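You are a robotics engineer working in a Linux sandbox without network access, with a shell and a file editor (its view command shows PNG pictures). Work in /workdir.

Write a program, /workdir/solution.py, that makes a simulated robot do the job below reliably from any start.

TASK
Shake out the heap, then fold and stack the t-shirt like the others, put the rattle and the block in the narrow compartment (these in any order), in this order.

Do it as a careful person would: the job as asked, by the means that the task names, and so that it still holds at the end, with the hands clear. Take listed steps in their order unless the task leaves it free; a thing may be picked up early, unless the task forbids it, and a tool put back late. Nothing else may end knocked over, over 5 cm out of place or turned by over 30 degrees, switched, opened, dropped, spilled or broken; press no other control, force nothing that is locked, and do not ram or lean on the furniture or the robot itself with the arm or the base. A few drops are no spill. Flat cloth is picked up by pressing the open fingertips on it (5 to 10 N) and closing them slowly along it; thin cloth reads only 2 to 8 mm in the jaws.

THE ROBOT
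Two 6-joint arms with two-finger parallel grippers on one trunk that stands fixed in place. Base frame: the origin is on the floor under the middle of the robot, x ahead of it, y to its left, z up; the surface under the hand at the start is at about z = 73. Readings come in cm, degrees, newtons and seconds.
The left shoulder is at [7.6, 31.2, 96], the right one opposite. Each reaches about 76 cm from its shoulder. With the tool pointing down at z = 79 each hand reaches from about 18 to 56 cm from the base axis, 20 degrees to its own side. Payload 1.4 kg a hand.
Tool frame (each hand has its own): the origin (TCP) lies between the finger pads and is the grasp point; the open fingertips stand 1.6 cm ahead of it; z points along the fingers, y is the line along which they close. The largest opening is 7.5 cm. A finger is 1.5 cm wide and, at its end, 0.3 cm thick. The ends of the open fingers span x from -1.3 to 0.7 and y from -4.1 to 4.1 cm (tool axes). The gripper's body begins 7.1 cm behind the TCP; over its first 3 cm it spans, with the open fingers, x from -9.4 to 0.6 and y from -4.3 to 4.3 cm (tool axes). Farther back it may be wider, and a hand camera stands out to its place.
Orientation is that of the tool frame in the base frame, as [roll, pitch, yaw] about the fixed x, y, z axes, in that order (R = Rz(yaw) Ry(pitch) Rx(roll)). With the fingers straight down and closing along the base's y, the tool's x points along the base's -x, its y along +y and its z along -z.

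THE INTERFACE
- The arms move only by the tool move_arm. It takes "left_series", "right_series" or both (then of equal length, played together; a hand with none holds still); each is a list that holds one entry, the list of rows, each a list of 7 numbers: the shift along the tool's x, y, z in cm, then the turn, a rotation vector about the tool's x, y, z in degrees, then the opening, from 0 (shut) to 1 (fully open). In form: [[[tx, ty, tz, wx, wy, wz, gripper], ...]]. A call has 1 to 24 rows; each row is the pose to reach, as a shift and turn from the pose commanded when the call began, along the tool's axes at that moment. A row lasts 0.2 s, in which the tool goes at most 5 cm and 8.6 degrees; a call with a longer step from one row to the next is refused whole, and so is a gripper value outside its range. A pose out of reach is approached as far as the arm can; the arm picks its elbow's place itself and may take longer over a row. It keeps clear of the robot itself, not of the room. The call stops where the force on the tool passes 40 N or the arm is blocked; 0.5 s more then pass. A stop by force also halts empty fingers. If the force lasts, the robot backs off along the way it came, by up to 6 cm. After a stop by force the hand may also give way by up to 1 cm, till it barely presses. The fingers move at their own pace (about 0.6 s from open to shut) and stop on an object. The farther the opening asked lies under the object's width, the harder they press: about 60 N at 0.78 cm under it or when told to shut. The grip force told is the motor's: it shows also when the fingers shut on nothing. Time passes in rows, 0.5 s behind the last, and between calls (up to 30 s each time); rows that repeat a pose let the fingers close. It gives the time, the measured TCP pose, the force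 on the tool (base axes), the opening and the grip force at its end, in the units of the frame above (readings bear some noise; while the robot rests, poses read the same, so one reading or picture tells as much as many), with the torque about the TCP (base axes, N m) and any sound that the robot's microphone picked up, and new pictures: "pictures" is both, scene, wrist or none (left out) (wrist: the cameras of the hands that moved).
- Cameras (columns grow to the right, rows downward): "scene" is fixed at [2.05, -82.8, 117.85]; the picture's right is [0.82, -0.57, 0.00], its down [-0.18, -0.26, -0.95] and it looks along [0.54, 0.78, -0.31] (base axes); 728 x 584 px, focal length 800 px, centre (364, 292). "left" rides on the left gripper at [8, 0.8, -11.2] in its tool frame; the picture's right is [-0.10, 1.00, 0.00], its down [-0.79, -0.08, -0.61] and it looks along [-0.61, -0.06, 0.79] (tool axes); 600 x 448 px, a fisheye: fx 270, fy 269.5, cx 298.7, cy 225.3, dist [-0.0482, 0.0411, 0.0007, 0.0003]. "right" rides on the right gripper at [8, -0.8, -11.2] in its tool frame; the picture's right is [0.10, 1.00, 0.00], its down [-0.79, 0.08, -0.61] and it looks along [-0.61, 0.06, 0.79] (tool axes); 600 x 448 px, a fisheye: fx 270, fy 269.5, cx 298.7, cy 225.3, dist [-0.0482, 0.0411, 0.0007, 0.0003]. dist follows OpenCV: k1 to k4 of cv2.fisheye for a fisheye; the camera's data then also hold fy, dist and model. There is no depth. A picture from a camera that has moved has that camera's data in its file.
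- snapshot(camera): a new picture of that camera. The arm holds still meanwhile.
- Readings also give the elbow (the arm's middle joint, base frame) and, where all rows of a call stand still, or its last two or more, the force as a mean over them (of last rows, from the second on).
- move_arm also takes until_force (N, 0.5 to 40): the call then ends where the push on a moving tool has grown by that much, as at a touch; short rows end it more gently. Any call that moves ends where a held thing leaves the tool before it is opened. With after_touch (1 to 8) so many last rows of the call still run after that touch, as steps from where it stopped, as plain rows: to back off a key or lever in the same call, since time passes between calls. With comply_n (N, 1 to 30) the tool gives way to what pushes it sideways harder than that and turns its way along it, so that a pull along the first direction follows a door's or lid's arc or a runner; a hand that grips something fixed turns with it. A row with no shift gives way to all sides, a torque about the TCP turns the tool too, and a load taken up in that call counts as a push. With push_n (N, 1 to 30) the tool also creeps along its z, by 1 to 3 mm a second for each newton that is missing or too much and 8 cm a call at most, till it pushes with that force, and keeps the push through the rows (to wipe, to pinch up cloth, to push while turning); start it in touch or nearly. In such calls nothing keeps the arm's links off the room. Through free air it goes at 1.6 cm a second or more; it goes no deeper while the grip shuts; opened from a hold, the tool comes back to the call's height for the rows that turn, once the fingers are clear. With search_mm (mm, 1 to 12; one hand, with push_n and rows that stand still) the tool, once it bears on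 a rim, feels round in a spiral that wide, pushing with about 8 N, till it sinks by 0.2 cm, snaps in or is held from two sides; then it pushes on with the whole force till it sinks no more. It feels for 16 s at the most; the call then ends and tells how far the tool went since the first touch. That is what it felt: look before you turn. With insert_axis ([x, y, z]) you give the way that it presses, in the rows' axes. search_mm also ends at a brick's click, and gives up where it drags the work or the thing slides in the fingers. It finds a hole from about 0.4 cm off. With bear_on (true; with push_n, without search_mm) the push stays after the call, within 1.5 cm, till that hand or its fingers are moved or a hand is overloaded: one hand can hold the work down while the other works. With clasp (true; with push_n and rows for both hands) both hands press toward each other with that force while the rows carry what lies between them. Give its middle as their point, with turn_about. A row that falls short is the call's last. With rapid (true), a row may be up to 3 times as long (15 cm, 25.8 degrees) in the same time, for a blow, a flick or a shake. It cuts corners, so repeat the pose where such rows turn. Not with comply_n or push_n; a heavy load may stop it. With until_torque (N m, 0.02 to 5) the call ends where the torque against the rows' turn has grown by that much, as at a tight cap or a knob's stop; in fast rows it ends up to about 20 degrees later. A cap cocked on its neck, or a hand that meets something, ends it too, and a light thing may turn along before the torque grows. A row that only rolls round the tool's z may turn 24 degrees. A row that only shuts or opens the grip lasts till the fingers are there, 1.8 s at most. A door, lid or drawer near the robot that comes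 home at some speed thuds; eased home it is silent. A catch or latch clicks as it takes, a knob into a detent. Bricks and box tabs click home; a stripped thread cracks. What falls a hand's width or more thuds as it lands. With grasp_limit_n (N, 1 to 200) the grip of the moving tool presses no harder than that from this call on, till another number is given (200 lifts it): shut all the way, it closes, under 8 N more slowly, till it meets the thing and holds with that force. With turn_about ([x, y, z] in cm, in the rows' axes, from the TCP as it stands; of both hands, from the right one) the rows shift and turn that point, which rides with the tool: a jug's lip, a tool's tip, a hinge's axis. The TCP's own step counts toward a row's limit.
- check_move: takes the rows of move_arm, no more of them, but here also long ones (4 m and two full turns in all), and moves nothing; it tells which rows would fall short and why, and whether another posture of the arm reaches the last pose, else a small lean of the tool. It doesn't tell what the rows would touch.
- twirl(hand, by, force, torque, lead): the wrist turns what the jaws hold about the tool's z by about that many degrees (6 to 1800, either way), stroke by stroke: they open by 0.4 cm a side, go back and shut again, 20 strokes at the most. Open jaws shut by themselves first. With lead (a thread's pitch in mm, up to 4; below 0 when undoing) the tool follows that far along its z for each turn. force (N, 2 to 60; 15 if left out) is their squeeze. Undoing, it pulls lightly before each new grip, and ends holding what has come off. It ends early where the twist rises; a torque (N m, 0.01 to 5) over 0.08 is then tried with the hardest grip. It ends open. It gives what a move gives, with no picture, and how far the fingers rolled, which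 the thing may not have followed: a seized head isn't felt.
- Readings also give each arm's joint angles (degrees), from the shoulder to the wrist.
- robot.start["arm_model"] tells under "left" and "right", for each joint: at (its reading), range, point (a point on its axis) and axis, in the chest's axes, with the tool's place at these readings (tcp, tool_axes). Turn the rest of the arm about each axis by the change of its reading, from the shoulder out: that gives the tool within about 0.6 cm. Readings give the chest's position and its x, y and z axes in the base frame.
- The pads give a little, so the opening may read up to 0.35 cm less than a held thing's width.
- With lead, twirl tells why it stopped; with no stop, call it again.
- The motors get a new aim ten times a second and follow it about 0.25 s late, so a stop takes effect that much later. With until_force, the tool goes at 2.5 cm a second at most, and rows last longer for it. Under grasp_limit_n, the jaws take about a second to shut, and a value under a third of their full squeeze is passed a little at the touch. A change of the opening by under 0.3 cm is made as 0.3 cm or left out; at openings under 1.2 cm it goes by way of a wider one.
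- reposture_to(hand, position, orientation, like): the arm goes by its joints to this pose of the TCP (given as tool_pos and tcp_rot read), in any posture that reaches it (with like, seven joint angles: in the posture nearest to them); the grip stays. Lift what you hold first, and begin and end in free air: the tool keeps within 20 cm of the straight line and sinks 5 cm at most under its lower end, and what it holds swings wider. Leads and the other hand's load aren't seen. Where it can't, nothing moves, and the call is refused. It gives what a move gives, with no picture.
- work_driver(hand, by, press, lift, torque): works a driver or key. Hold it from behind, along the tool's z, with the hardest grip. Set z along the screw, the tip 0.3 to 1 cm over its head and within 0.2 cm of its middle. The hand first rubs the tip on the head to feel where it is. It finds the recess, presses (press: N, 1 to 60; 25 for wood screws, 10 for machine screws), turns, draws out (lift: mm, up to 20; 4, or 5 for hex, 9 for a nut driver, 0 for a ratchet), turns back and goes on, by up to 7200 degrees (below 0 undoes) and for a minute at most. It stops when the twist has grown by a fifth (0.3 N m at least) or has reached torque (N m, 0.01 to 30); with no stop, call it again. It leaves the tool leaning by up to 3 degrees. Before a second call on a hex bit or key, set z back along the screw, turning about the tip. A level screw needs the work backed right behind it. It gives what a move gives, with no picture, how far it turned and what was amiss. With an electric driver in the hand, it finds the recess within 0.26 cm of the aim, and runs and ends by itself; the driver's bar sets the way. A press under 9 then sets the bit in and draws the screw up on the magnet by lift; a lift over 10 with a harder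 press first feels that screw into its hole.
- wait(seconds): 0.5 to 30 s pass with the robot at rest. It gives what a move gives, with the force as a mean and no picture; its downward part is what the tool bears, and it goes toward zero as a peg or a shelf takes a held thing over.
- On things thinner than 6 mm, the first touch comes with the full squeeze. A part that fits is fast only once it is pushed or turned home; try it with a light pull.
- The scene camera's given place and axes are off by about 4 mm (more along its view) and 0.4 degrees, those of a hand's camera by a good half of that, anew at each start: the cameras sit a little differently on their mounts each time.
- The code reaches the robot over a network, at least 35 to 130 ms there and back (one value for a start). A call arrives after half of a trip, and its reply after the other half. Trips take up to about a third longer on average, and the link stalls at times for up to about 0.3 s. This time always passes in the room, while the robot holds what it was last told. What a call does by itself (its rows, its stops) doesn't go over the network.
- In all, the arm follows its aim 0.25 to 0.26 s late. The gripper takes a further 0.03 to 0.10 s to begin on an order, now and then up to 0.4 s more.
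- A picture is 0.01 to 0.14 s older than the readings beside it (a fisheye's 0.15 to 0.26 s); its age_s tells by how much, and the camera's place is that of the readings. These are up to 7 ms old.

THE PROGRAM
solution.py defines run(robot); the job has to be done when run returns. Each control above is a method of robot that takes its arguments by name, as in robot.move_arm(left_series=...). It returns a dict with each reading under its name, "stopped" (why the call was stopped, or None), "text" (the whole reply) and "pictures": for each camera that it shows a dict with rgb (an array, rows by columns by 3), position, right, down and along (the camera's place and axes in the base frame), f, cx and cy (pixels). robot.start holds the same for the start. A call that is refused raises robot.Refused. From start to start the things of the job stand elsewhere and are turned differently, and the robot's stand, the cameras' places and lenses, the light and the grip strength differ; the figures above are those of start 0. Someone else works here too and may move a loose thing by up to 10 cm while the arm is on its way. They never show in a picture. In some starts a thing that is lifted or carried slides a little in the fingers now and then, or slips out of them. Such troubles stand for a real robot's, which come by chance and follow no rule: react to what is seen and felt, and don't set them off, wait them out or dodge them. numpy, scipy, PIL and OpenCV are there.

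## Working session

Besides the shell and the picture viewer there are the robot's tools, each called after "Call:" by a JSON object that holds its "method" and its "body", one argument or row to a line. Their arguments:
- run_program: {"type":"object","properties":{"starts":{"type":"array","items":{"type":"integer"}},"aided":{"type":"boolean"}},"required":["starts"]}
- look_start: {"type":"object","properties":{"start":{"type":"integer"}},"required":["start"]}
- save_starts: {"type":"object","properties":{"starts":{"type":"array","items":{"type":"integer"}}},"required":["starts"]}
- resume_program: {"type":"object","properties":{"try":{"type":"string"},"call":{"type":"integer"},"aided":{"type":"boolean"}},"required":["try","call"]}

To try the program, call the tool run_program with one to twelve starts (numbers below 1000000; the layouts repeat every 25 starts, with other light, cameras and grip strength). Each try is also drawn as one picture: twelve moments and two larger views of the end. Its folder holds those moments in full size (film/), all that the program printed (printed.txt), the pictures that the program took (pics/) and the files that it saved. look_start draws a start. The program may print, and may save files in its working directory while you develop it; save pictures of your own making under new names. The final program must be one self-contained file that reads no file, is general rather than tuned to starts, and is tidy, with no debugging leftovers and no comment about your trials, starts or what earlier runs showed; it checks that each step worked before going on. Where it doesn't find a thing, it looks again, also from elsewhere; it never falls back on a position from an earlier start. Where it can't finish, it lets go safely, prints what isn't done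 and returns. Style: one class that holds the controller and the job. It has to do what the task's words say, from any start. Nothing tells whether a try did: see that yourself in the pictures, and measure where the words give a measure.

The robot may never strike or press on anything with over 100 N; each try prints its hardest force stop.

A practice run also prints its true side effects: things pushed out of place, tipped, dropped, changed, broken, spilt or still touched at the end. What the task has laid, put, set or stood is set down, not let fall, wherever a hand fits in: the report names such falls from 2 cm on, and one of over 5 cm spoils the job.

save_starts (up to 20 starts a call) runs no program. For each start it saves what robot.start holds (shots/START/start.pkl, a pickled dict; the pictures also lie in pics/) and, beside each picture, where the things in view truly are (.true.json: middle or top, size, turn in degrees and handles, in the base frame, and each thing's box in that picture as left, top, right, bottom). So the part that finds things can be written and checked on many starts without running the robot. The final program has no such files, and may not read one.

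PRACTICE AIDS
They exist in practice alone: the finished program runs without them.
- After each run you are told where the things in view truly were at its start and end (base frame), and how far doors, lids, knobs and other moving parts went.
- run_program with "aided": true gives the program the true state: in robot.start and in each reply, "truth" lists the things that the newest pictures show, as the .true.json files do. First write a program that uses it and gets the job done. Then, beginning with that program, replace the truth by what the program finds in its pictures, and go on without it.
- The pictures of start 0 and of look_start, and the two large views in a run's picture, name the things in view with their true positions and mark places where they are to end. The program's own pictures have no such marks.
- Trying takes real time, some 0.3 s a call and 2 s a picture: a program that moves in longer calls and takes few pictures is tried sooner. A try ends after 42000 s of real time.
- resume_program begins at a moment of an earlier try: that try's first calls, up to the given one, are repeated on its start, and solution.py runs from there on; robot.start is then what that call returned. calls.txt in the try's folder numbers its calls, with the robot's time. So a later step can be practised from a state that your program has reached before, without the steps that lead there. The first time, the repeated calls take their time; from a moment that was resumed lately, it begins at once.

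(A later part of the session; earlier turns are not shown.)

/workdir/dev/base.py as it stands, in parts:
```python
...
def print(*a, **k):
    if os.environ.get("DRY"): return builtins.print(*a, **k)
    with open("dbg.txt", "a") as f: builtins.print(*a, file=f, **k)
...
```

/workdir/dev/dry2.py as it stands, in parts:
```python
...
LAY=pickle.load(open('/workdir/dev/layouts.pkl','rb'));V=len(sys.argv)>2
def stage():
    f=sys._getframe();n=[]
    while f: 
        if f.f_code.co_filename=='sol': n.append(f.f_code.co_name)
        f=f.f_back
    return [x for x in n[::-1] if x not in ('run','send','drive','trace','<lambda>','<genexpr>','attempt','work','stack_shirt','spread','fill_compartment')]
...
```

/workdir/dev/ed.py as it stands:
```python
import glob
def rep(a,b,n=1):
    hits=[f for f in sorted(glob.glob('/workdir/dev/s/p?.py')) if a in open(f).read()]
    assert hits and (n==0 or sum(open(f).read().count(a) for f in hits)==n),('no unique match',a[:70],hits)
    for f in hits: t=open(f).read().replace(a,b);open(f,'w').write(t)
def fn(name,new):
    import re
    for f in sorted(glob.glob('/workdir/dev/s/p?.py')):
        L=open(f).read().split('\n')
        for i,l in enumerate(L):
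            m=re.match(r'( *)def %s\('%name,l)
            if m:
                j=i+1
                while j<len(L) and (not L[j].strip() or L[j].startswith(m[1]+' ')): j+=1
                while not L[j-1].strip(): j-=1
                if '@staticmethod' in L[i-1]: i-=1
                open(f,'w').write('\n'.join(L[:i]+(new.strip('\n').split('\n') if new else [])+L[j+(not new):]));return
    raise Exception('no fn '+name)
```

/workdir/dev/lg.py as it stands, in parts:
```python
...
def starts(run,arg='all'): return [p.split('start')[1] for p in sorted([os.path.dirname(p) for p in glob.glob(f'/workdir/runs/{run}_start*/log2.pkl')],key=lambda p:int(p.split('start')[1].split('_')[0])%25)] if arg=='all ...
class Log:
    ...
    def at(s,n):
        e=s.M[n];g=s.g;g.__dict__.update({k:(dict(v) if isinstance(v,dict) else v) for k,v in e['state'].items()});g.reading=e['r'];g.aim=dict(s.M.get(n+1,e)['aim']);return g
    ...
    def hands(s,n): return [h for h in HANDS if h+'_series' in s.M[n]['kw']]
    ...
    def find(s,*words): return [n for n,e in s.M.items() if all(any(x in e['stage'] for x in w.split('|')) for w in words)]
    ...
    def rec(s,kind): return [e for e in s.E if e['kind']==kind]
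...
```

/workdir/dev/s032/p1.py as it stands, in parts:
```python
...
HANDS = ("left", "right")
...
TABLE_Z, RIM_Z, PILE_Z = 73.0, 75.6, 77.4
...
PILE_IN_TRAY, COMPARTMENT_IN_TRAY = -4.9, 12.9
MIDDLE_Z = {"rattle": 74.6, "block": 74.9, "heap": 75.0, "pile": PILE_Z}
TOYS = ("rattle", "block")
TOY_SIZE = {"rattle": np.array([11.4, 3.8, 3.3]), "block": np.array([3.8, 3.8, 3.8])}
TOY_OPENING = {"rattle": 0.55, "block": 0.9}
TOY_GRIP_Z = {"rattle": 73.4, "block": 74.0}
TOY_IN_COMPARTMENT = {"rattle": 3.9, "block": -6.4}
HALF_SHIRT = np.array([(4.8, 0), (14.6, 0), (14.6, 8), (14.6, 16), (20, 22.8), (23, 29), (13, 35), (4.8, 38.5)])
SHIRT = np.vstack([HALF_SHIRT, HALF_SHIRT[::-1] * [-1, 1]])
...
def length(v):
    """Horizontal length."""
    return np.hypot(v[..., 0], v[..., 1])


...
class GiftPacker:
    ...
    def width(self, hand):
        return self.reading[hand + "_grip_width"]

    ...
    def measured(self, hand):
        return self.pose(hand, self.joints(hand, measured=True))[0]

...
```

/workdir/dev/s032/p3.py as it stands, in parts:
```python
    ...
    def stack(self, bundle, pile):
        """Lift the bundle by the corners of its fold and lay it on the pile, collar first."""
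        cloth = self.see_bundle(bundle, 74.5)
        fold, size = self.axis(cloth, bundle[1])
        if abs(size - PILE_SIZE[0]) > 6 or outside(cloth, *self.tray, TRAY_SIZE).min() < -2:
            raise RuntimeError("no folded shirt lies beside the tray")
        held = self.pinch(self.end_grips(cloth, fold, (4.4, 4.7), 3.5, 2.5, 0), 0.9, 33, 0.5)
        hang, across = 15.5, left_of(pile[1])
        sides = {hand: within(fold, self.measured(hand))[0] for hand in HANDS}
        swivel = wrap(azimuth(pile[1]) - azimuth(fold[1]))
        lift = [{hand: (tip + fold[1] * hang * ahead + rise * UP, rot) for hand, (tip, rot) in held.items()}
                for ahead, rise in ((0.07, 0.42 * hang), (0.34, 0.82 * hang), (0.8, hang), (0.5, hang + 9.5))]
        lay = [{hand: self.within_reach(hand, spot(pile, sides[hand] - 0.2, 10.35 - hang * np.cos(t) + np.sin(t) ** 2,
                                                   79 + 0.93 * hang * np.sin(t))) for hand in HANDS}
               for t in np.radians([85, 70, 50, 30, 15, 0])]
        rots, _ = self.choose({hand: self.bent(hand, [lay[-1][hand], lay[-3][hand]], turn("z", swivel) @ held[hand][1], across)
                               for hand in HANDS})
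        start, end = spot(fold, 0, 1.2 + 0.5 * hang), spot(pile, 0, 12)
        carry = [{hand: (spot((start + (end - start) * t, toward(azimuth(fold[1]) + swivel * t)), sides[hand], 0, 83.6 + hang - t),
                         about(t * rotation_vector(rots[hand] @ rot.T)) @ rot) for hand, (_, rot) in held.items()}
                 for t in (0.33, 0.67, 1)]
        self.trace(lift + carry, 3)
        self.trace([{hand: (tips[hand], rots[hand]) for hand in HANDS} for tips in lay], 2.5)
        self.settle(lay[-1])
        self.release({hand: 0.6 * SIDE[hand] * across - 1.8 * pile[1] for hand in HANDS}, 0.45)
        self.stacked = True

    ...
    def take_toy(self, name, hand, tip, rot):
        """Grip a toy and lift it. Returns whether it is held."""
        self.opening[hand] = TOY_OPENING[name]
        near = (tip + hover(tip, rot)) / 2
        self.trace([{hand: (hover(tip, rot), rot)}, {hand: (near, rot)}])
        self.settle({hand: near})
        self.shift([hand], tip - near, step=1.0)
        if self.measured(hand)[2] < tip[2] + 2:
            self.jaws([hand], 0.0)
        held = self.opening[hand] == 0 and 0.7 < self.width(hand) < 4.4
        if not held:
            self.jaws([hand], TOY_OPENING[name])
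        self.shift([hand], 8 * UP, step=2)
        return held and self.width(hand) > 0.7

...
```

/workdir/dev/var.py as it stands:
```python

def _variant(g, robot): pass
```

View /tmp/v.png

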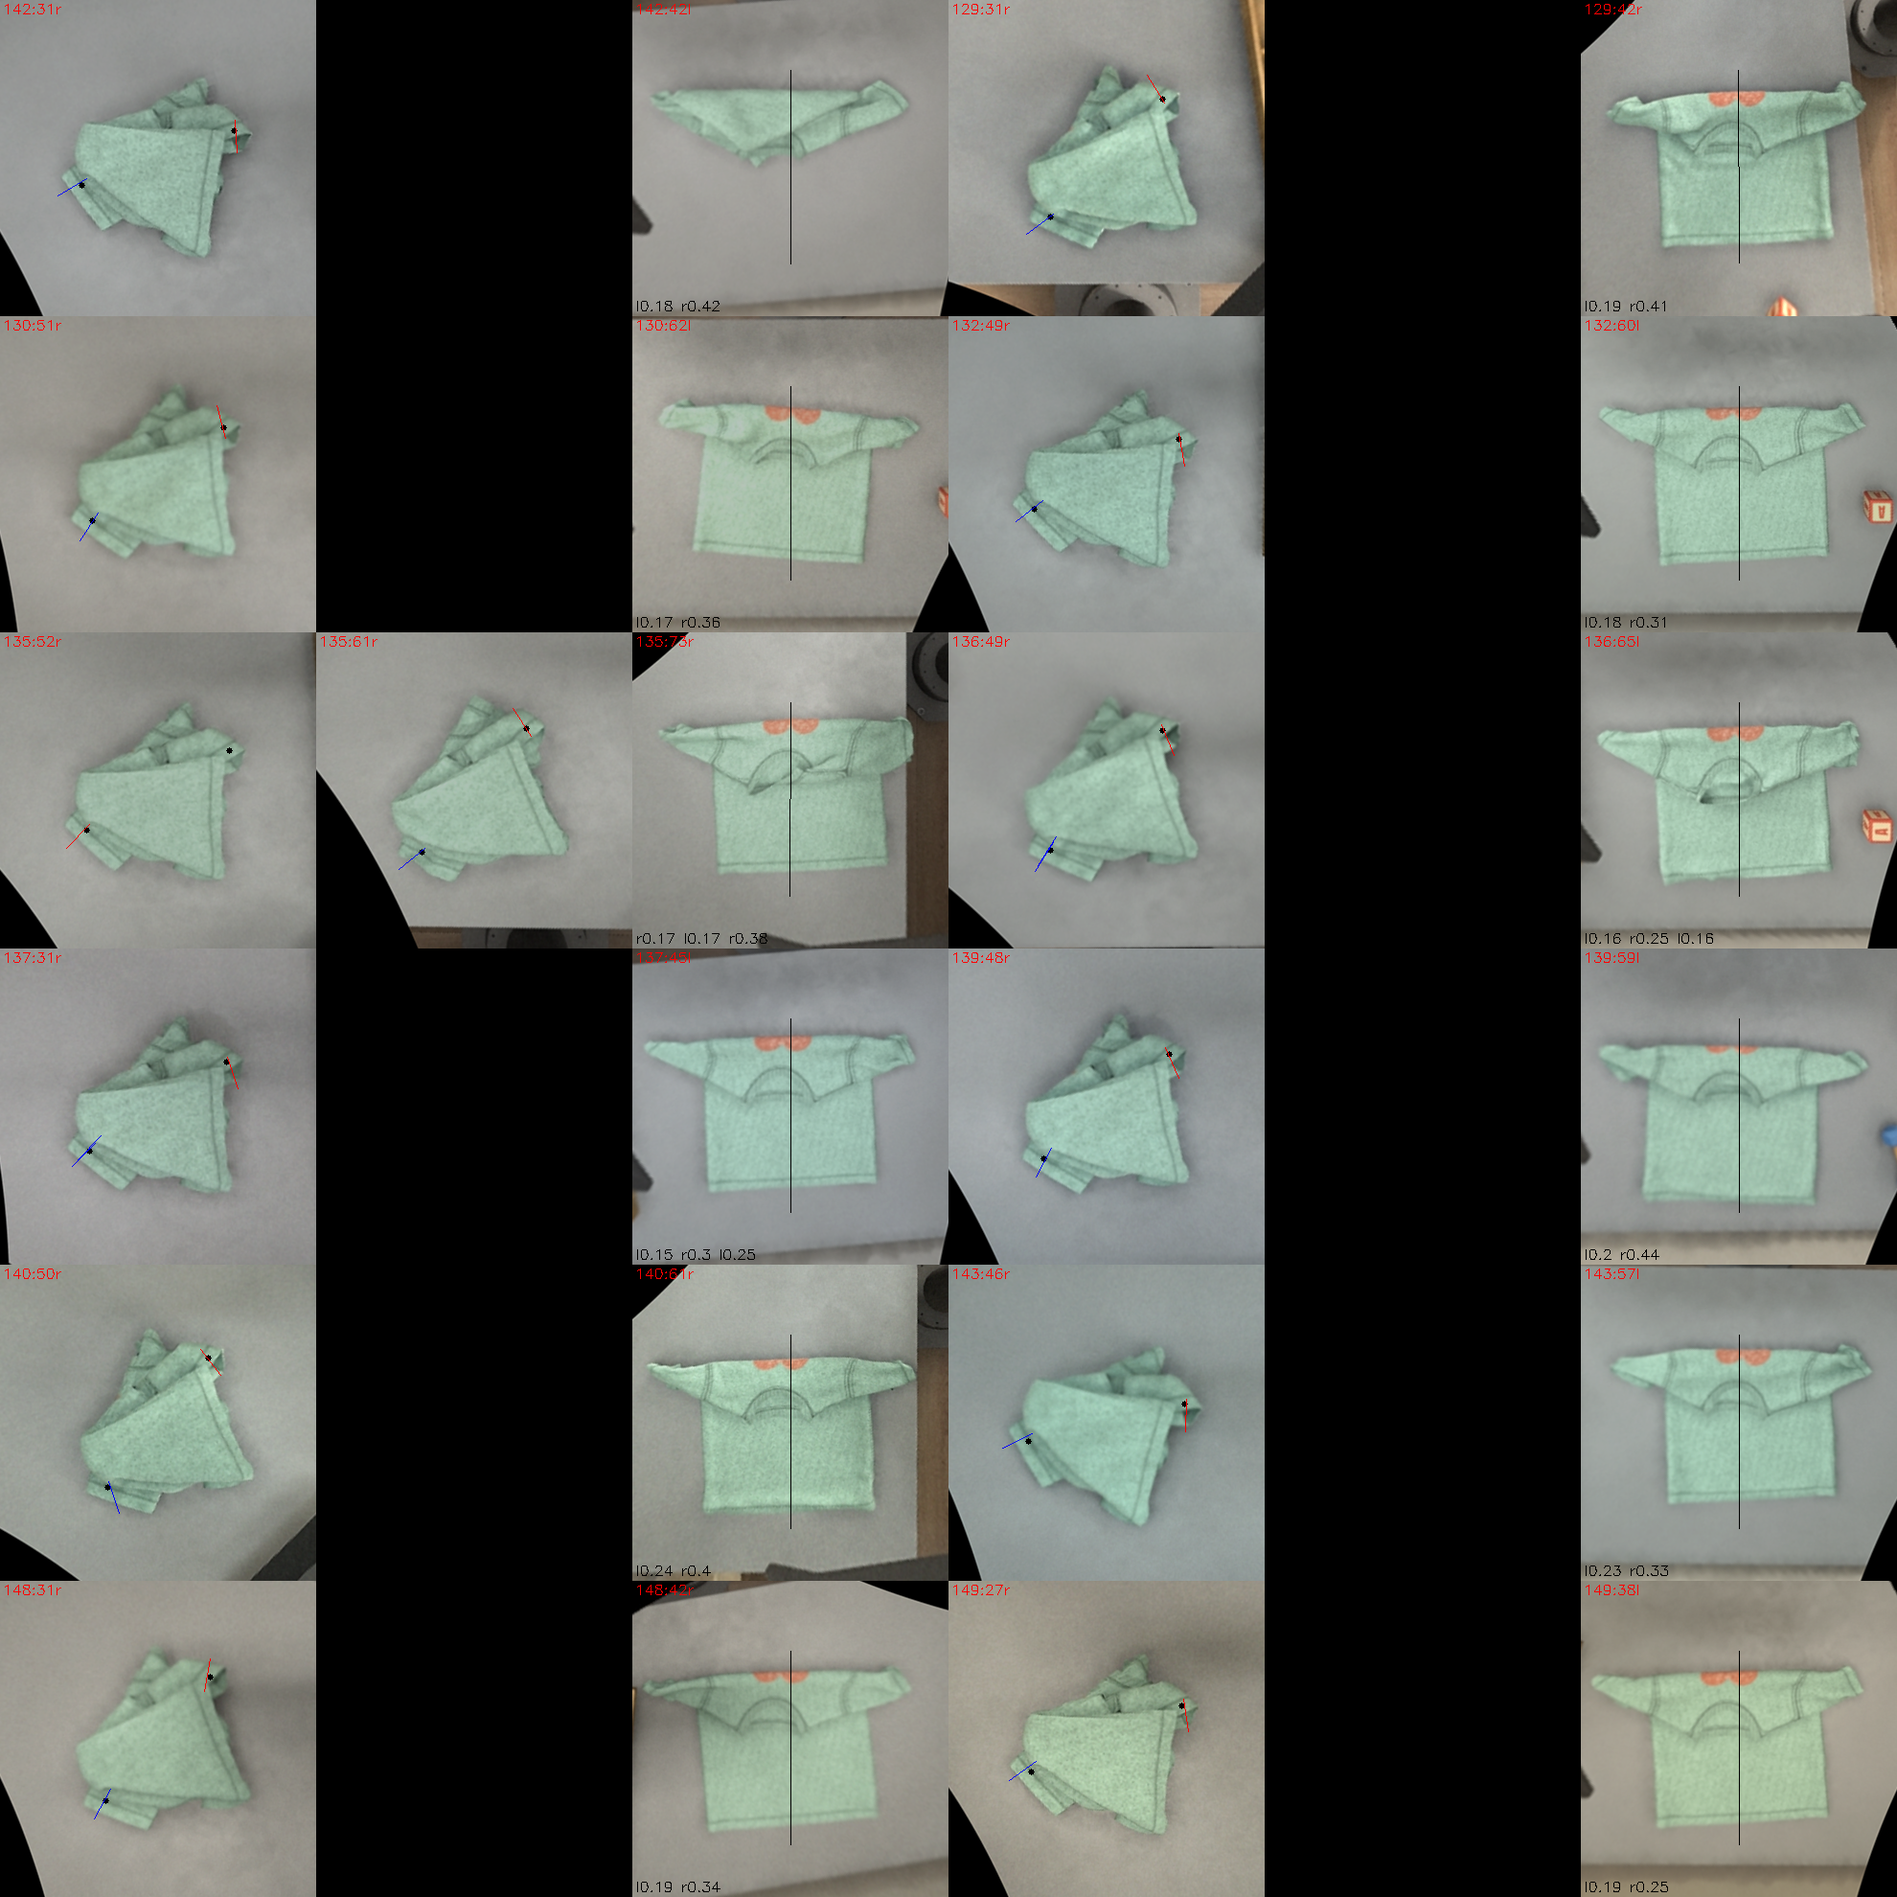

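```bash
cd /workdir/dev; cat > t49.py <<'EOF'
"""things that moved between two truths while no hand was near them"""
from lg import *
for run in sys.argv[1].split(','):
  for s in starts(run):
    L=Log(run,s);last={};near={}
    for n,e in L.M.items():
        r=e['r'];tips=[np.array(r[h+'_tool_pos']) for h in HANDS]
        for k,(m,p) in last.items(): near[k]=min(near.get(k,99),min(np.linalg.norm(t-p) for t in tips))
        for t in r.get('truth') or []:
            k=t['name']
            if 'centre' not in t or 'folded' in k or 'switch' in k: continue
            p=np.array(t['centre'])
            if k in last and length(p-last[k][1])>1.5 and near.get(k,99)>(6 if k in TOYS else 25) and not any('slide_tray' in L.M[j]['stage'] for j in range(last[k][0],n+1)):
                print(run,s,k,last[k][0],n,'/'.join(e['stage'][-3:]),(p-last[k][1]),f'near {near[k]:.0f}')
            last[k]=(n,p);near[k]=min(np.linalg.norm(t-p) for t in tips)
EOF
python t49.py 028,029,030,031,032 | cut -c1-150
```

```text
028 61 rattle 33 34 carry_toy/take_toy/settle [3.1 2.7 0. ] near 8
030 114 rattle 15 16 carry_toy/take_toy/settle [-3.7 -0.4  0. ] near 8
030 118 rattle 151 152 carry_toy/take_toy/settle [1.2 2.2 0. ] near 9
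031 110 rattle 172 173 pack_toy/carry_toy/look [-5.5  3.8  0. ] near 11
031 116 rattle 15 16 carry_toy/take_toy/settle [-3.2 -1.8  0. ] near 7
```

```bash
cd /workdir/dev; cat > t50.py <<'EOF'
from lg import *
for a in sys.argv[1:]:
    run,s,n=a.split(':');L=Log(run,s);n=int(n);print(a)
    for k in range(n-2,n+14):
        e=L.M[k];g=L.at(k);h=L.hands(k)[-1] if len(L.hands(k))==1 else h0 if k>n-2 else 'right';h0=h;t=[t for t in e['r'].get('truth') or [] if t['name']=='rattle']
        if e['stage'][-1] in('travel',) : continue
        print('  ',k,'/'.join(e['stage'][-2:]),g.measured(h),'w',g.width(h),'F',round(e['r'][h+'_force'][2]),*[(t['centre'],t['yaw']) for t in t])
EOF
python t50.py 030:114:16 030:118:152 031:116:16 028:61:34 | cut -c1-120
```

```text
030:114:16
   14 carry_toy/look [34.  19.5 83.2] w 7.48 F 2 ([34.6, 18.8, 74.6], -57.0)
   15 carry_toy/take_toy [34.7 18.7 78.5] w 4.09 F 1 ([29.0, 18.2, 74.6], -56.0)
   16 take_toy/settle [34.6 18.7 78.3] w 4.09 F 0 ([25.3, 17.8, 74.6], -55.0)
   17 take_toy/shift [35.  17.9 73.3] w 4.09 F 0 ([25.3, 17.8, 74.6], -55.0)
   18 take_toy/jaws [35.  17.9 73.2] w 0.0 F 1 ([25.3, 17.8, 74.6], -55.0)
   19 take_toy/jaws [35.  18.  73.2] w 4.11 F 2 ([25.3, 17.8, 74.6], -55.0)
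   20 take_toy/shift [34.7 18.1 80.8] w 4.12 F 0 ([25.3, 17.8, 74.6], -55.0)
   22 view_of/look [ 42.9  19.7 105.4] w 0.0 F -1 ([25.3, 17.8, 74.6], -55.0)
   24 carry_toy/look [25.3 18.1 83.6] w 7.5 F 0 ([25.3, 17.8, 74.6], -55.0)
   25 carry_toy/take_toy [25.4 17.6 78.4] w 4.09 F 1 ([25.3, 17.8, 74.6], -55.0)
   26 take_toy/settle [25.4 17.6 78.3] w 4.09 F 0 ([25.3, 17.8, 74.6], -55.0)
   27 take_toy/shift [25.7 17.3 73.4] w 4.09 F 0 ([25.3, 17.8, 74.6], -55.0)
   28 take_toy/jaws [25.6 17.2 73.3] w 1.17 F 1 ([25.4, 17.9, 74.7], -66.0)
   29 take_toy/shift [25.4 17.3 81. ] w 1.17 F -1 ([25.1, 17.9, 82.3], -66.0)
030:118:152
   150 carry_toy/look [39.4 -4.2 83.3] w 7.49 F 0 ([40.9, -4.3, 74.6], -39.0)
   151 carry_toy/take_toy [40.4 -4.  78.6] w 4.1 F 1 ([44.2, 2.1, 74.6], -40.0)
   152 take_toy/settle [40.5 -4.3 78.3] w 4.1 F 0 ([45.4, 4.3, 74.6], -41.0)
   153 take_toy/shift [40.9 -4.6 73.3] w 4.1 F 0 ([45.4, 4.3, 74.6], -41.0)
   154 take_toy/jaws [40.8 -4.6 73.2] w 0.0 F 0 ([45.4, 4.3, 74.6], -41.0)
   155 take_toy/jaws [40.9 -4.6 73.2] w 4.13 F 0 ([45.4, 4.3, 74.6], -41.0)
   156 take_toy/shift [40.7 -4.7 80.7] w 4.13 F -2 ([45.4, 4.3, 74.6], -41.0)
   158 view_of/look [ 44.1   2.2 106.5] w 0.0 F 0 ([45.4, 4.3, 74.6], -41.0)
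   160 carry_toy/look [44.   4.9 83.3] w 7.49 F 0 ([45.4, 4.3, 74.6], -41.0)
   161 carry_toy/take_toy [44.8  4.4 78.4] w 4.1 F 1 ([45.4, 4.3, 74.6], -41.0)
   162 take_toy/settle [44.7  4.4 78.3] w 4.1 F 0 ([45.4, 4.3, 74.6], -41.0)
   163 take_toy/shift [45.4  3.9 73.3] w 4.1 F 0 ([45.4, 4.3, 74.6], -41.0)
   164 take_toy/jaws [45.4  4.  73.3] w 1.18 F 3 ([45.2, 4.1, 74.7], -31.0)
   165 take_toy/shift [45.1  3.7 80.4] w 1.18 F -1 ([45.0, 3.8, 81.8], -31.0)
031:116:16
   14 carry_toy/look [38.5 -3.  82.4] w 7.49 F 1 ([40.7, -4.9, 74.6], -47.0)
   15 carry_toy/take_toy [40.  -4.6 77.8] w 4.1 F 0 ([35.9, -7.6, 74.6], -47.0)
   16 take_toy/settle [39.7 -4.8 77.6] w 4.1 F 0 ([32.7, -9.4, 74.6], -48.0)
   17 take_toy/shift [40.9 -6.  73.6] w 4.1 F 1 ([32.7, -9.4, 74.6], -48.0)
   18 take_toy/jaws [40.8 -6.2 73.6] w 0.0 F 1 ([32.7, -9.4, 74.6], -48.0)
   19 take_toy/jaws [41.  -6.1 73.6] w 4.13 F 0 ([32.7, -9.4, 74.6], -48.0)
   20 take_toy/shift [40.8 -6.4 81. ] w 4.13 F 0 ([32.7, -9.4, 74.6], -48.0)
   22 view_of/look [ 48.3  -7.4 105.2] w 0.0 F 1 ([32.7, -9.4, 74.6], -48.0)
   25 carry_toy/look [ 34.2 -11.9  82.6] w 7.49 F 0 ([32.7, -9.4, 74.6], -48.0)
   26 carry_toy/take_toy [ 32.9 -10.   78. ] w 4.1 F 0 ([32.7, -9.4, 74.6], -48.0)
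   27 take_toy/settle [32.4 -9.7 77.8] w 4.1 F 1 ([32.7, -9.4, 74.6], -48.0)
   28 take_toy/shift [31.6 -8.4 73.7] w 4.1 F 7 ([32.7, -9.4, 74.6], -48.0)
   29 take_toy/jaws [31.4 -8.5 73.7] w 1.18 F 4 ([32.6, -9.5, 74.7], -49.0)
028:61:34
   32 carry_toy/look [30.4 40.  83.2] w 7.49 F -1 ([31.0, 39.5, 74.6], -40.0)
   33 carry_toy/take_toy [31.1 39.8 78.5] w 4.1 F 1 ([35.3, 43.4, 74.6], -41.0)
   34 take_toy/settle [31.  39.7 78.3] w 4.1 F 0 ([38.4, 46.1, 74.6], -41.0)
   35 take_toy/shift [31.3 39.4 73.5] w 4.1 F 6 ([38.4, 46.1, 74.6], -41.0)
   36 take_toy/jaws [31.1 39.2 73.5] w 0.0 F 4 ([38.4, 46.1, 74.6], -41.0)
   37 take_toy/jaws [32.2 40.3 73.6] w 4.1 F 1 ([38.4, 46.1, 74.6], -41.0)
   38 take_toy/shift [30.9 39.4 80.9] w 4.13 F -1 ([38.4, 46.1, 74.6], -41.0)
   40 view_of/look [ 35.9  45.8 109.3] w 0.0 F 0 ([38.4, 46.1, 74.6], -41.0)
   42 carry_toy/look [38.2 46.7 83.6] w 7.49 F 0 ([38.4, 46.1, 74.6], -41.0)
   43 carry_toy/take_toy [38.3 46.2 78.5] w 4.1 F 1 ([38.4, 46.1, 74.6], -41.0)
   44 take_toy/settle [38.3 46.1 78.3] w 4.1 F -1 ([38.4, 46.1, 74.6], -41.0)
   45 take_toy/shift [38.6 46.  73.4] w 4.1 F 2 ([38.4, 46.1, 74.6], -41.0)
   46 take_toy/jaws [38.4 45.9 73.5] w 1.17 F 0 ([38.2, 45.9, 74.7], -41.0)
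   47 take_toy/shift [38.2 45.7 80.8] w 1.17 F -1 ([37.9, 45.8, 81.9], -41.0)
```

```bash
cd /workdir/dev; cat > e18.py <<'EOF'
from ed import *
import re,glob
rep('''MIDDLE_Z = {"rattle": 74.6, "block": 74.9, "heap": 75.0, "pile": PILE_Z}
TOYS = ("rattle", "block")
TOY_SIZE = {"rattle": np.array([11.4, 3.8, 3.3]), "block": np.array([3.8, 3.8, 3.8])}
TOY_OPENING = {"rattle": 0.55, "block": 0.9}
TOY_GRIP_Z = {"rattle": 73.4, "block": 74.0}
TOY_IN_COMPARTMENT = {"rattle": 3.9, "block": -6.4}
''','''MIDDLE_Z = {"rattle": 74.6, "block": 74.9, "heap": 75.0, "pile": PILE_Z}
TOYS = {"rattle": SimpleNamespace(size=np.array([11.4, 3.8, 3.3]), opening=0.55, grip_z=73.4, width=1.3, place=3.9),
        "block": SimpleNamespace(size=np.array([3.8, 3.8, 3.8]), opening=0.9, grip_z=74.0, width=3.8, place=-6.4)}
''')
for f in glob.glob('s/p?.py'):
    t=open(f).read()
    for a,b in (('SIZE','size'),('OPENING','opening'),('GRIP_Z','grip_z'),('IN_COMPARTMENT','place')): t=re.sub(r'TOY_%s\[([^\]]+)\]'%a,r'TOYS[\1].%s'%b,t)
    open(f,'w').write(t)
rep("0.7 < self.width(hand) < 4.4","abs(self.width(hand) - TOYS[name].width) < 0.6")
rep("sides[hand] - 0.2, 10.35","sides[hand] - 0.5, 10.35")
EOF
python e18.py; grep -n "TOY_" s/*.py *.py | cut -c1-60 | head; cat > t51.py <<'EOF'
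from lg import *
W={}
for run in ('029','030','031','032'):
  for s in starts(run):
    L=Log(run,s)
    for e in L.rec('take_toy'):
        name,hand=e['args'][:2];n=[n for n in L.find('take_toy','jaws') if n<=e['n']][-1]
        if e['out']: W.setdefault(name,[]).append(L.at(n).width(hand))
for k,v in W.items(): print(k,len(v),sorted(v)[:4],sorted(v)[-6:])
EOF
python t51.py; grep -n "grip_width\|width" dry.py dry2.py | head
```

```text
dry2.py:90:        col=(255,0,0) if n=='rattle' else (0,0,25
e16.py:2:rep('''TOY_OPENING = {"rattle": 0.55, "block": 0.9}
e16.py:3:''','''TOY_OPENING = {"rattle": 0.55, "block": 0.9}
e16.py:4:TOY_GRIP_Z = {"rattle": 73.4, "block": 74.0}
e16.py:6:rep("np.maximum(middle[2] - 1.25, TABLE_Z + 0.15 + 
e18.py:5:TOY_SIZE = {"rattle": np.array([11.4, 3.8, 3.3]), "
e18.py:6:TOY_OPENING = {"rattle": 0.55, "block": 0.9}
e18.py:7:TOY_GRIP_Z = {"rattle": 73.4, "block": 74.0}
e18.py:8:TOY_IN_COMPARTMENT = {"rattle": 3.9, "block": -6.4}
e18.py:15:    for a,b in (('SIZE','size'),('OPENING','openin
rattle 120 [1.12, 1.15, 1.15, 1.15] [1.19, 1.19, 1.19, 1.2, 1.2, 1.2]
block 112 [3.7, 3.7, 3.7, 3.7] [3.74, 3.74, 3.74, 3.74, 3.74, 3.74]
dry.py:21:                s.cur[h + "_grip_width"] = max(.4, 7.5 * r[6])
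dry2.py:4:np.set_printoptions(precision=1,suppress=True,linewidth=200,legacy='1.25')
dry2.py:24:                s.p[h]=(p,R);s.cur[h+'_tool_pos']=list(p);s.cur[h+'_tcp_rot']=list(Rotation.from_matrix(R).as_euler('xyz',degrees=True));s.cur[h+'_grip_width']=max(0 if 'shake_off' in stage() else .8,7.5*r[6])
```

```bash
cd /workdir/dev; sed -i 's/width=1.3, place/width=1.2, place/' s/p1.py; python - <<'EOF'
import re
t=open('dry2.py').read()
t=re.sub(r'TOY_SIZE\[([^\]]+)\]',r'TOYS[\1].size',t)
print([l[:160] for l in t.split('\n') if 'def stage' in l or 'stage=' in l])
t=t.replace("max(0 if 'shake_off' in stage() else .8,7.5*r[6])","max(0 if 'shake_off' in stage() else _tw(),7.5*r[6])")
t=t.replace("np.set_printoptions(","""def _tw():
    import sys
    f=sys._getframe()
    while f:
        if f.f_code.co_name=='take_toy': return 3.7 if f.f_locals['name']=='block' else 1.2
        f=f.f_back
    return .8
np.set_printoptions(""",1)
open('dry2.py','w').write(t)
EOF
bash build.sh wrap.py var.py; timeout 560 python dry2.py "[6,0,9]" 2>&1 | tail -8 | cut -c1-200; mkdir -p s033; cp s/*.py s033/
```

```text
['def stage():']
1655 ../solution.py
6 a 220 T 421+22 toys 5 fold=5/10,g5.1 stack=0/10,g4.9 lay=6:48/0:17 
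0 a 170 T 432+23 toys 6 fold=0/0,g7.1 stack=0/0,g8.0 lay=0:34/12:24 
9 a 220 T 402+21 toys 5 fold=5/10,g5.4 stack=0/5,g5.5 lay=0:42/0:18 
```

Call:
{"method": "run_program", "body": {
  "starts": [131,138,141,145,146,150,151,153,158,159,169,202],
  "aided": true
}}

```text
start 131: the program ran to its end; ended at 430 s after 210 calls; force stops 0; side effects: baby tee is still touched; picture: runs/033_start131/film.png
truly, at the start (base frame, cm): green baby t-shirt middle [41.0, -31.5, 75.3], its own corners (two of the hem, then the upper outer ends) [[33.8, -25.9, 73.2], [33.7, -35.0, 74.5], [37.7, -41.3, 74.1], [46.6, -22.3, 73.1]], the middle of its top edge [45.2, -41.9, 74.5], 24% lying open; rattle middle [58.0, 2.8, 74.6], turned -12.0 degrees; narrow compartment top [24.0, -61.8, 73.6], turned -144.0 degrees; block middle [43.2, -11.3, 74.9], turned -13.0 degrees; folded baby t-shirt middle [13.3, -47.6, 76.6], turned -143.0 degrees; folded baby t-shirt middle [13.9, -47.7, 74.6], turned -145.0 degrees; wooden gift tray middle [16.5, -51.3, 74.3], turned -144.0 degrees
truly, at the end (base frame, cm): green baby t-shirt middle [15.2, -51.0, 79.1], its own corners (two of the hem, then the upper outer ends) [[20.5, -53.6, 78.2], [17.4, -54.4, 79.0], [20.2, -52.3, 80.4], [16.3, -57.0, 78.8]], the middle of its top edge [21.2, -59.3, 77.4], 27% lying open; rattle middle [21.6, -68.3, 75.2], turned 35.0 degrees; narrow compartment top [25.3, -65.5, 73.6], turned -145.0 degrees; block middle [30.5, -61.8, 75.5], turned -55.0 degrees; folded baby t-shirt middle [15.0, -51.1, 76.6], turned -144.0 degrees; folded baby t-shirt middle [15.6, -51.2, 74.6], turned -147.0 degrees; wooden gift tray middle [18.0, -54.9, 74.3], turned -145.0 degrees
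truly, parts that move: light switch rocker turns from -7 (shut) to 7 (open) degrees: -7 at the start, -7 to -7 on the way, -7 at the end

start 138: the program ran to its end; ended at 454 s after 224 calls; force stops 0; side effects: none; picture: runs/033_start138/film.png
truly, at the start (base frame, cm): green baby t-shirt middle [39.8, -33.7, 75.3], its own corners (two of the hem, then the upper outer ends) [[31.2, -31.1, 73.2], [34.4, -39.6, 74.6], [40.4, -44.1, 74.2], [41.7, -23.1, 73.1]], the middle of its top edge [47.5, -41.9, 74.5], 24% lying open; rattle middle [62.1, -0.6, 74.6], turned 71.0 degrees; narrow compartment top [36.0, -59.3, 73.6], turned -130.0 degrees; block middle [46.8, -15.6, 74.9], turned -51.0 degrees; folded baby t-shirt middle [22.3, -48.1, 76.6], turned -129.0 degrees; folded baby t-shirt middle [23.2, -47.9, 74.6], turned -132.0 degrees; wooden gift tray middle [26.2, -51.0, 74.3], turned -130.0 degrees
truly, at the end (base frame, cm): green baby t-shirt middle [22.6, -49.5, 79.2], its own corners (two of the hem, then the upper outer ends) [[29.2, -50.5, 78.6], [23.6, -50.9, 78.7], [29.2, -51.8, 79.2], [24.2, -53.1, 78.3]], the middle of its top edge [30.6, -57.0, 77.8], 27% lying open; rattle middle [36.2, -63.8, 75.2], turned -129.0 degrees; narrow compartment top [38.3, -61.0, 73.6], turned -130.0 degrees; block middle [42.5, -55.9, 75.5], turned -130.0 degrees; folded baby t-shirt middle [24.5, -48.9, 76.6], turned -124.0 degrees; folded baby t-shirt middle [25.2, -49.7, 74.6], turned -131.0 degrees; wooden gift tray middle [28.4, -52.8, 74.3], turned -130.0 degrees
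truly, parts that move: light switch rocker turns from -7 (shut) to 7 (open) degrees: -7 at the start, -7 to -7 on the way, -7 at the end
make_room: a move was stopped: stopped in row 23 (right hand): the held thing left the tool; the commanded pose is now the measured one

start 141: the program ran to its end; ended at 402 s after 201 calls; force stops 0; side effects: none; picture: runs/033_start141/film.png
truly, at the start (base frame, cm): green baby t-shirt middle [44.7, -28.9, 75.3], its own corners (two of the hem, then the upper outer ends) [[36.1, -31.8, 73.2], [43.7, -36.9, 74.5], [51.2, -37.1, 74.1], [40.2, -19.2, 73.1]], the middle of its top edge [55.8, -31.1, 74.5], 24% lying open; rattle middle [40.7, -4.9, 74.6], turned -47.0 degrees; narrow compartment top [64.3, -59.4, 73.6], turned -83.0 degrees; block middle [51.2, 15.9, 74.9], turned -176.0 degrees; folded baby t-shirt middle [46.7, -61.9, 76.6], turned -82.0 degrees; folded baby t-shirt middle [47.2, -61.0, 74.6], turned -84.0 degrees; wooden gift tray middle [51.5, -61.0, 74.3], turned -83.0 degrees
truly, at the end (base frame, cm): green baby t-shirt middle [45.6, -61.4, 79.1], its own corners (two of the hem, then the upper outer ends) [[53.7, -59.3, 78.5], [51.7, -66.9, 78.6], [51.1, -58.3, 79.1], [47.9, -66.9, 78.8]], the middle of its top edge [55.8, -60.4, 77.8], 27% lying open; rattle middle [64.4, -61.6, 75.2], turned -83.0 degrees; narrow compartment top [64.6, -58.5, 73.6], turned -83.0 degrees; block middle [63.6, -52.1, 75.5], turned 157.0 degrees
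truly, parts that move: light switch rocker turns from -7 (shut) to 7 (open) degrees: -7 at the start, -7 to -7 on the way, -7 at the end

start 145: the program ran to its end; ended at 408 s after 201 calls; force stops 1, the hardest at 40 N; side effects: none; picture: runs/033_start145/film.png
truly, at the start (base frame, cm): green baby t-shirt middle [42.9, -33.2, 75.3], its own corners (two of the hem, then the upper outer ends) [[35.5, -27.9, 73.2], [35.9, -37.0, 74.5], [40.1, -43.2, 74.1], [48.1, -23.8, 73.1]], the middle of its top edge [47.6, -43.4, 74.5], 24% lying open; rattle middle [58.5, -16.2, 74.6], turned -109.0 degrees; narrow compartment top [22.1, -68.9, 73.6], turned -159.0 degrees; block middle [53.2, 7.6, 74.9], turned 27.0 degrees; folded baby t-shirt middle [15.4, -52.5, 76.6], turned -158.0 degrees; folded baby t-shirt middle [15.8, -52.5, 74.6], turned -160.0 degrees; wooden gift tray middle [17.5, -56.9, 74.3], turned -159.0 degrees
truly, at the end (base frame, cm): green baby t-shirt middle [15.1, -55.2, 78.9], its own corners (two of the hem, then the upper outer ends) [[20.8, -60.9, 78.6], [9.0, -62.4, 77.9], [16.4, -61.0, 78.6], [16.2, -60.6, 78.2]], the middle of its top edge [21.0, -64.2, 77.7], 32% lying open; rattle middle [20.5, -73.7, 75.2], turned 24.0 degrees; narrow compartment top [23.0, -72.3, 73.6], turned -157.0 degrees; block middle [28.6, -69.4, 75.5], turned -50.0 degrees; folded baby t-shirt middle [15.2, -55.9, 76.6], turned -155.0 degrees; folded baby t-shirt middle [16.0, -56.2, 74.6], turned -158.0 degrees; wooden gift tray middle [17.9, -60.5, 74.3], turned -157.0 degrees
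truly, parts that move: light switch rocker turns from -7 (shut) to 7 (open) degrees: -7 at the start, -7 to -7 on the way, -7 at the end
make_room: a move was stopped: stopped in row 1 (right hand): the force on the tool passed its limit at 40 N (the readings are from after the stop); the commanded pose is now the measured one

start 146: the program ran to its end; ended at 398 s after 214 calls; force stops 0; side effects: none; picture: runs/033_start146/film.png
truly, at the start (base frame, cm): green baby t-shirt middle [34.6, -14.1, 75.3], its own corners (two of the hem, then the upper outer ends) [[25.5, -13.2, 73.2], [30.3, -21.0, 74.5], [37.1, -24.2, 74.1], [34.4, -3.4, 73.1]], the middle of its top edge [43.7, -20.6, 74.5], 24% lying open; rattle middle [48.5, 19.7, 74.6], turned -20.0 degrees; narrow compartment top [50.2, -55.7, 73.6], turned -101.0 degrees; block middle [58.2, 29.9, 74.9], turned 85.0 degrees; folded baby t-shirt middle [32.7, -52.8, 76.6], turned -100.0 degrees; folded baby t-shirt middle [33.2, -52.4, 74.6], turned -102.0 degrees; wooden gift tray middle [37.5, -53.3, 74.3], turned -101.0 degrees
truly, at the end (base frame, cm): green baby t-shirt middle [32.9, -51.2, 79.2], its own corners (two of the hem, then the upper outer ends) [[39.3, -53.1, 78.4], [37.4, -54.5, 78.1], [38.7, -46.8, 79.7], [31.4, -48.3, 79.1]], the middle of its top edge [43.3, -53.0, 77.6], 27% lying open; rattle middle [49.0, -59.0, 75.2], turned -101.0 degrees; narrow compartment top [50.1, -55.4, 73.6], turned -102.0 degrees; block middle [50.8, -49.1, 75.5], turned 3.0 degrees; light switch rocker middle [68.6, 32.0, 114.3], turned to -7.0 degrees (shut -7.0, open 7.0)
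truly, parts that move: light switch rocker turns from -7 (shut) to 7 (open) degrees: -7 at the start, -7 to -7 on the way, -7 at the end

start 150: the program ran to its end; ended at 424 s after 231 calls; force stops 0; side effects: none; picture: runs/033_start150/film.png
truly, at the start (base frame, cm): green baby t-shirt middle [44.4, 3.1, 75.3], its own corners (two of the hem, then the upper outer ends) [[35.4, 2.1, 73.2], [41.7, -4.5, 74.5], [49.0, -6.2, 74.1], [41.9, 13.6, 73.1]], the middle of its top edge [54.7, -1.3, 74.5], 24% lying open; rattle middle [42.5, 17.4, 74.6], turned -37.0 degrees; narrow compartment top [62.3, -28.6, 73.6], turned -84.0 degrees; block middle [57.9, 27.3, 74.9], turned 166.0 degrees; folded baby t-shirt middle [44.7, -30.8, 76.6], turned -83.0 degrees; folded baby t-shirt middle [45.2, -29.9, 74.6], turned -86.0 degrees; wooden gift tray middle [49.5, -29.9, 74.3], turned -84.0 degrees
truly, at the end (base frame, cm): green baby t-shirt middle [44.2, -28.8, 78.9], its own corners (two of the hem, then the upper outer ends) [[51.9, -25.5, 79.3], [51.8, -30.9, 78.7], [48.8, -25.9, 79.3], [48.9, -31.3, 78.3]], the middle of its top edge [53.5, -28.3, 78.0], 27% lying open; rattle middle [61.5, -31.8, 75.2], turned -84.0 degrees; narrow compartment top [61.6, -28.1, 73.6], turned -84.0 degrees; block middle [60.8, -21.5, 75.5], turned 111.0 degrees; folded baby t-shirt middle [43.9, -30.3, 76.6], turned -83.0 degrees
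truly, parts that move: light switch rocker turns from -7 (shut) to 7 (open) degrees: -7 at the start, -7 to -7 on the way, -7 at the end

start 151: the program ran to its end; ended at 417 s after 237 calls; force stops 0; side effects: none; picture: runs/033_start151/film.png
truly, at the start (base frame, cm): green baby t-shirt middle [53.4, -0.4, 75.3], its own corners (two of the hem, then the upper outer ends) [[45.0, -3.9, 73.2], [52.9, -8.5, 74.5], [60.4, -8.2, 74.1], [48.2, 9.0, 73.1]], the middle of its top edge [64.5, -1.9, 74.5], 24% lying open; rattle middle [51.9, 24.1, 74.6], turned 118.0 degrees; narrow compartment top [67.8, -37.7, 73.6], turned -106.0 degrees; block middle [43.0, 34.8, 74.9], turned -144.0 degrees; folded baby t-shirt middle [50.7, -33.2, 76.6], turned -105.0 degrees; folded baby t-shirt middle [51.0, -32.8, 74.6], turned -108.0 degrees; wooden gift tray middle [55.4, -34.1, 74.3], turned -106.0 degrees
truly, at the end (base frame, cm): green baby t-shirt middle [48.3, -32.3, 79.1], its own corners (two of the hem, then the upper outer ends) [[54.8, -33.3, 78.9], [53.2, -36.2, 79.1], [54.2, -31.0, 79.8], [49.4, -30.4, 78.6]], the middle of its top edge [57.9, -35.5, 77.8], 29% lying open; rattle middle [66.3, -42.0, 75.2], turned -105.0 degrees; narrow compartment top [67.3, -37.6, 73.6], turned -105.0 degrees; block middle [68.6, -31.8, 75.5], turned 135.0 degrees; folded baby t-shirt middle [50.1, -33.4, 76.6], turned -104.0 degrees; folded baby t-shirt middle [50.5, -33.0, 74.6], turned -107.0 degrees; wooden gift tray middle [54.9, -34.2, 74.3], turned -105.0 degrees
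truly, parts that move: light switch rocker turns from -7 (shut) to 7 (open) degrees: -7 at the start, -7 to -7 on the way, -7 at the end

start 153: the program ran to its end; ended at 399 s after 211 calls; force stops 0; side effects: none; picture: runs/033_start153/film.png
truly, at the start (base frame, cm): green baby t-shirt middle [30.7, -10.5, 75.3], its own corners (two of the hem, then the upper outer ends) [[21.6, -10.7, 73.2], [27.3, -17.8, 74.5], [34.4, -20.2, 74.1], [29.3, 0.1, 73.1]], the middle of its top edge [40.6, -15.9, 74.5], 24% lying open; rattle middle [40.9, 24.5, 74.6], turned 109.0 degrees; narrow compartment top [55.1, -43.7, 73.6], turned -85.0 degrees; block middle [29.3, 21.2, 74.9], turned 170.0 degrees; folded baby t-shirt middle [37.4, -45.6, 76.6], turned -84.0 degrees; folded baby t-shirt middle [37.9, -44.8, 74.6], turned -86.0 degrees; wooden gift tray middle [42.2, -44.8, 74.3], turned -85.0 degrees
truly, at the end (base frame, cm): green baby t-shirt middle [36.1, -45.5, 79.0], its own corners (two of the hem, then the upper outer ends) [[44.5, -42.1, 79.2], [40.9, -44.7, 78.6], [43.9, -46.1, 77.8], [33.3, -43.8, 78.2]], the middle of its top edge [45.3, -44.0, 78.2], 28% lying open; rattle middle [54.6, -47.6, 75.2], turned -85.0 degrees; narrow compartment top [54.7, -43.4, 73.6], turned -85.0 degrees; block middle [53.6, -37.3, 75.5], turned -175.0 degrees; folded baby t-shirt middle [36.8, -45.0, 76.6], turned -83.0 degrees; folded baby t-shirt middle [37.5, -44.4, 74.6], turned -87.0 degrees; wooden gift tray middle [41.8, -44.4, 74.3], turned -85.0 degrees
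truly, parts that move: light switch rocker turns from -7 (shut) to 7 (open) degrees: -7 at the start, -7 to -7 on the way, -7 at the end

start 158: the program ran to its end; ended at 463 s after 263 calls; force stops 0; side effects: none; picture: runs/033_start158/film.png
truly, at the start (base frame, cm): green baby t-shirt middle [33.4, -42.1, 75.3], its own corners (two of the hem, then the upper outer ends) [[24.5, -40.2, 73.2], [28.5, -48.4, 74.5], [34.8, -52.4, 74.1], [34.4, -31.4, 73.1]], the middle of its top edge [41.8, -49.6, 74.5], 24% lying open; rattle middle [57.6, -0.3, 74.6], turned 117.0 degrees; narrow compartment top [23.4, -70.6, 73.6], turned -144.0 degrees; block middle [55.5, -15.6, 74.9], turned 109.0 degrees; folded baby t-shirt middle [12.6, -56.5, 76.6], turned -143.0 degrees; folded baby t-shirt middle [13.3, -56.6, 74.6], turned -145.0 degrees; wooden gift tray middle [15.8, -60.2, 74.3], turned -144.0 degrees
truly, at the end (base frame, cm): green baby t-shirt middle [13.4, -56.4, 78.9], its own corners (two of the hem, then the upper outer ends) [[21.6, -61.3, 78.9], [12.3, -59.3, 78.7], [18.6, -60.3, 79.2], [15.3, -62.0, 78.3]], the middle of its top edge [19.1, -65.7, 77.8], 31% lying open; rattle middle [20.7, -74.0, 75.2], turned -148.0 degrees; narrow compartment top [23.7, -72.6, 73.6], turned -149.0 degrees; block middle [28.8, -69.0, 75.5], turned 44.0 degrees; folded baby t-shirt middle [14.2, -57.6, 76.6], turned -148.0 degrees
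truly, parts that move: light switch rocker turns from -7 (shut) to 7 (open) degrees: -7 at the start, -7 to -7 on the way, -7 at the end

start 159: the program ran to its end; ended at 408 s after 218 calls; force stops 0; side effects: baby tee is still touched; picture: runs/033_start159/film.png
truly, at the start (base frame, cm): green baby t-shirt middle [49.6, -5.7, 75.3], its own corners (two of the hem, then the upper outer ends) [[43.4, 1.0, 73.2], [41.9, -8.0, 74.5], [44.8, -14.9, 74.1], [56.6, 2.4, 73.1]], the middle of its top edge [52.1, -16.7, 74.5], 24% lying open; rattle middle [67.6, 14.9, 74.6], turned -97.0 degrees; narrow compartment top [30.0, -47.1, 73.6], turned -138.0 degrees; block middle [51.2, 21.8, 74.9], turned 148.0 degrees; folded baby t-shirt middle [18.0, -34.1, 76.6], turned -137.0 degrees; folded baby t-shirt middle [18.7, -34.1, 74.6], turned -140.0 degrees; wooden gift tray middle [21.5, -37.5, 74.3], turned -138.0 degrees
truly, at the end (base frame, cm): green baby t-shirt middle [21.5, -35.8, 78.9], its own corners (two of the hem, then the upper outer ends) [[25.7, -40.3, 79.0], [21.0, -44.4, 78.3], [26.8, -37.1, 79.5], [21.7, -42.3, 78.3]], the middle of its top edge [24.5, -45.1, 77.6], 27% lying open; rattle middle [24.0, -53.2, 75.2], turned 21.0 degrees; narrow compartment top [27.9, -51.9, 73.6], turned -159.0 degrees; block middle [33.4, -49.7, 75.5], turned 36.0 degrees; folded baby t-shirt middle [21.1, -35.5, 76.6], turned -158.0 degrees; folded baby t-shirt middle [21.5, -35.5, 74.6], turned -160.0 degrees; wooden gift tray middle [23.2, -39.9, 74.3], turned -159.0 degrees
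truly, parts that move: light switch rocker turns from -7 (shut) to 7 (open) degrees: -7 at the start, -7 to -7 on the way, -7 at the end

start 169: the program ran to its end; ended at 431 s after 228 calls; force stops 0; side effects: none; picture: runs/033_start169/film.png
truly, at the start (base frame, cm): green baby t-shirt middle [36.6, -39.6, 75.3], its own corners (two of the hem, then the upper outer ends) [[29.1, -34.4, 73.2], [29.5, -43.5, 74.5], [33.9, -49.6, 74.1], [41.6, -30.1, 73.1]], the middle of its top edge [41.4, -49.7, 74.5], 24% lying open; rattle middle [66.1, -15.3, 74.6], turned -34.0 degrees; narrow compartment top [21.3, -74.3, 73.6], turned -120.0 degrees; block middle [41.0, -12.0, 74.9], turned -97.0 degrees; folded baby t-shirt middle [5.8, -65.7, 76.6], turned -119.0 degrees; folded baby t-shirt middle [6.7, -65.2, 74.6], turned -122.0 degrees; wooden gift tray middle [10.2, -67.8, 74.3], turned -120.0 degrees
truly, at the end (base frame, cm): green baby t-shirt middle [6.0, -66.3, 79.0], its own corners (two of the hem, then the upper outer ends) [[12.0, -67.9, 78.9], [8.2, -72.0, 79.1], [12.7, -67.2, 79.5], [9.9, -69.2, 78.2]], the middle of its top edge [15.6, -69.9, 77.4], 30% lying open; rattle middle [20.0, -78.2, 75.2], turned -119.0 degrees; narrow compartment top [21.9, -74.4, 73.6], turned -120.0 degrees; block middle [25.1, -68.7, 75.5], turned -119.0 degrees; folded baby t-shirt middle [6.3, -65.9, 76.6], turned -119.0 degrees
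truly, parts that move: light switch rocker turns from -7 (shut) to 7 (open) degrees: -7 at the start, -7 to -7 on the way, -7 at the end

start 202: the program ran to its end; ended at 483 s after 258 calls; force stops 0; side effects: none; picture: runs/033_start202/film.png
truly, at the start (base frame, cm): green baby t-shirt middle [39.7, -12.9, 75.3], its own corners (two of the hem, then the upper outer ends) [[30.6, -12.1, 73.2], [35.5, -19.8, 74.5], [42.3, -23.0, 74.1], [39.4, -2.2, 73.1]], the middle of its top edge [48.9, -19.4, 74.5], 24% lying open; rattle middle [43.2, 22.1, 74.6], turned -107.0 degrees; narrow compartment top [50.3, -52.3, 73.6], turned -85.0 degrees; block middle [32.3, 22.9, 74.9], turned 173.0 degrees; folded baby t-shirt middle [32.7, -54.1, 76.6], turned -84.0 degrees; folded baby t-shirt middle [33.2, -53.3, 74.6], turned -87.0 degrees; wooden gift tray middle [37.5, -53.3, 74.3], turned -85.0 degrees; light switch rocker middle [68.6, 32.0, 114.3], turned to -7.0 degrees (shut -7.0, open 7.0)
truly, at the end (base frame, cm): green baby t-shirt middle [30.6, -54.3, 79.0], its own corners (two of the hem, then the upper outer ends) [[35.8, -53.8, 79.0], [37.3, -59.0, 78.5], [37.7, -53.2, 78.0], [32.4, -55.2, 78.2]], the middle of its top edge [40.8, -53.1, 77.8], 30% lying open; rattle middle [50.5, -55.7, 75.2], turned -85.0 degrees; narrow compartment top [50.7, -52.2, 73.6], turned -86.0 degrees; block middle [49.5, -46.1, 75.5], turned 95.0 degrees; folded baby t-shirt middle [32.9, -53.5, 76.6], turned -84.0 degrees; light switch rocker middle [68.6, 32.0, 114.3], turned to -7.0 degrees (shut -7.0, open 7.0)
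truly, parts that move: light switch rocker turns from -7 (shut) to 7 (open) degrees: -7 at the start, -7 to -7 on the way, -7 at the end
spread: the shirt did not fall open
```

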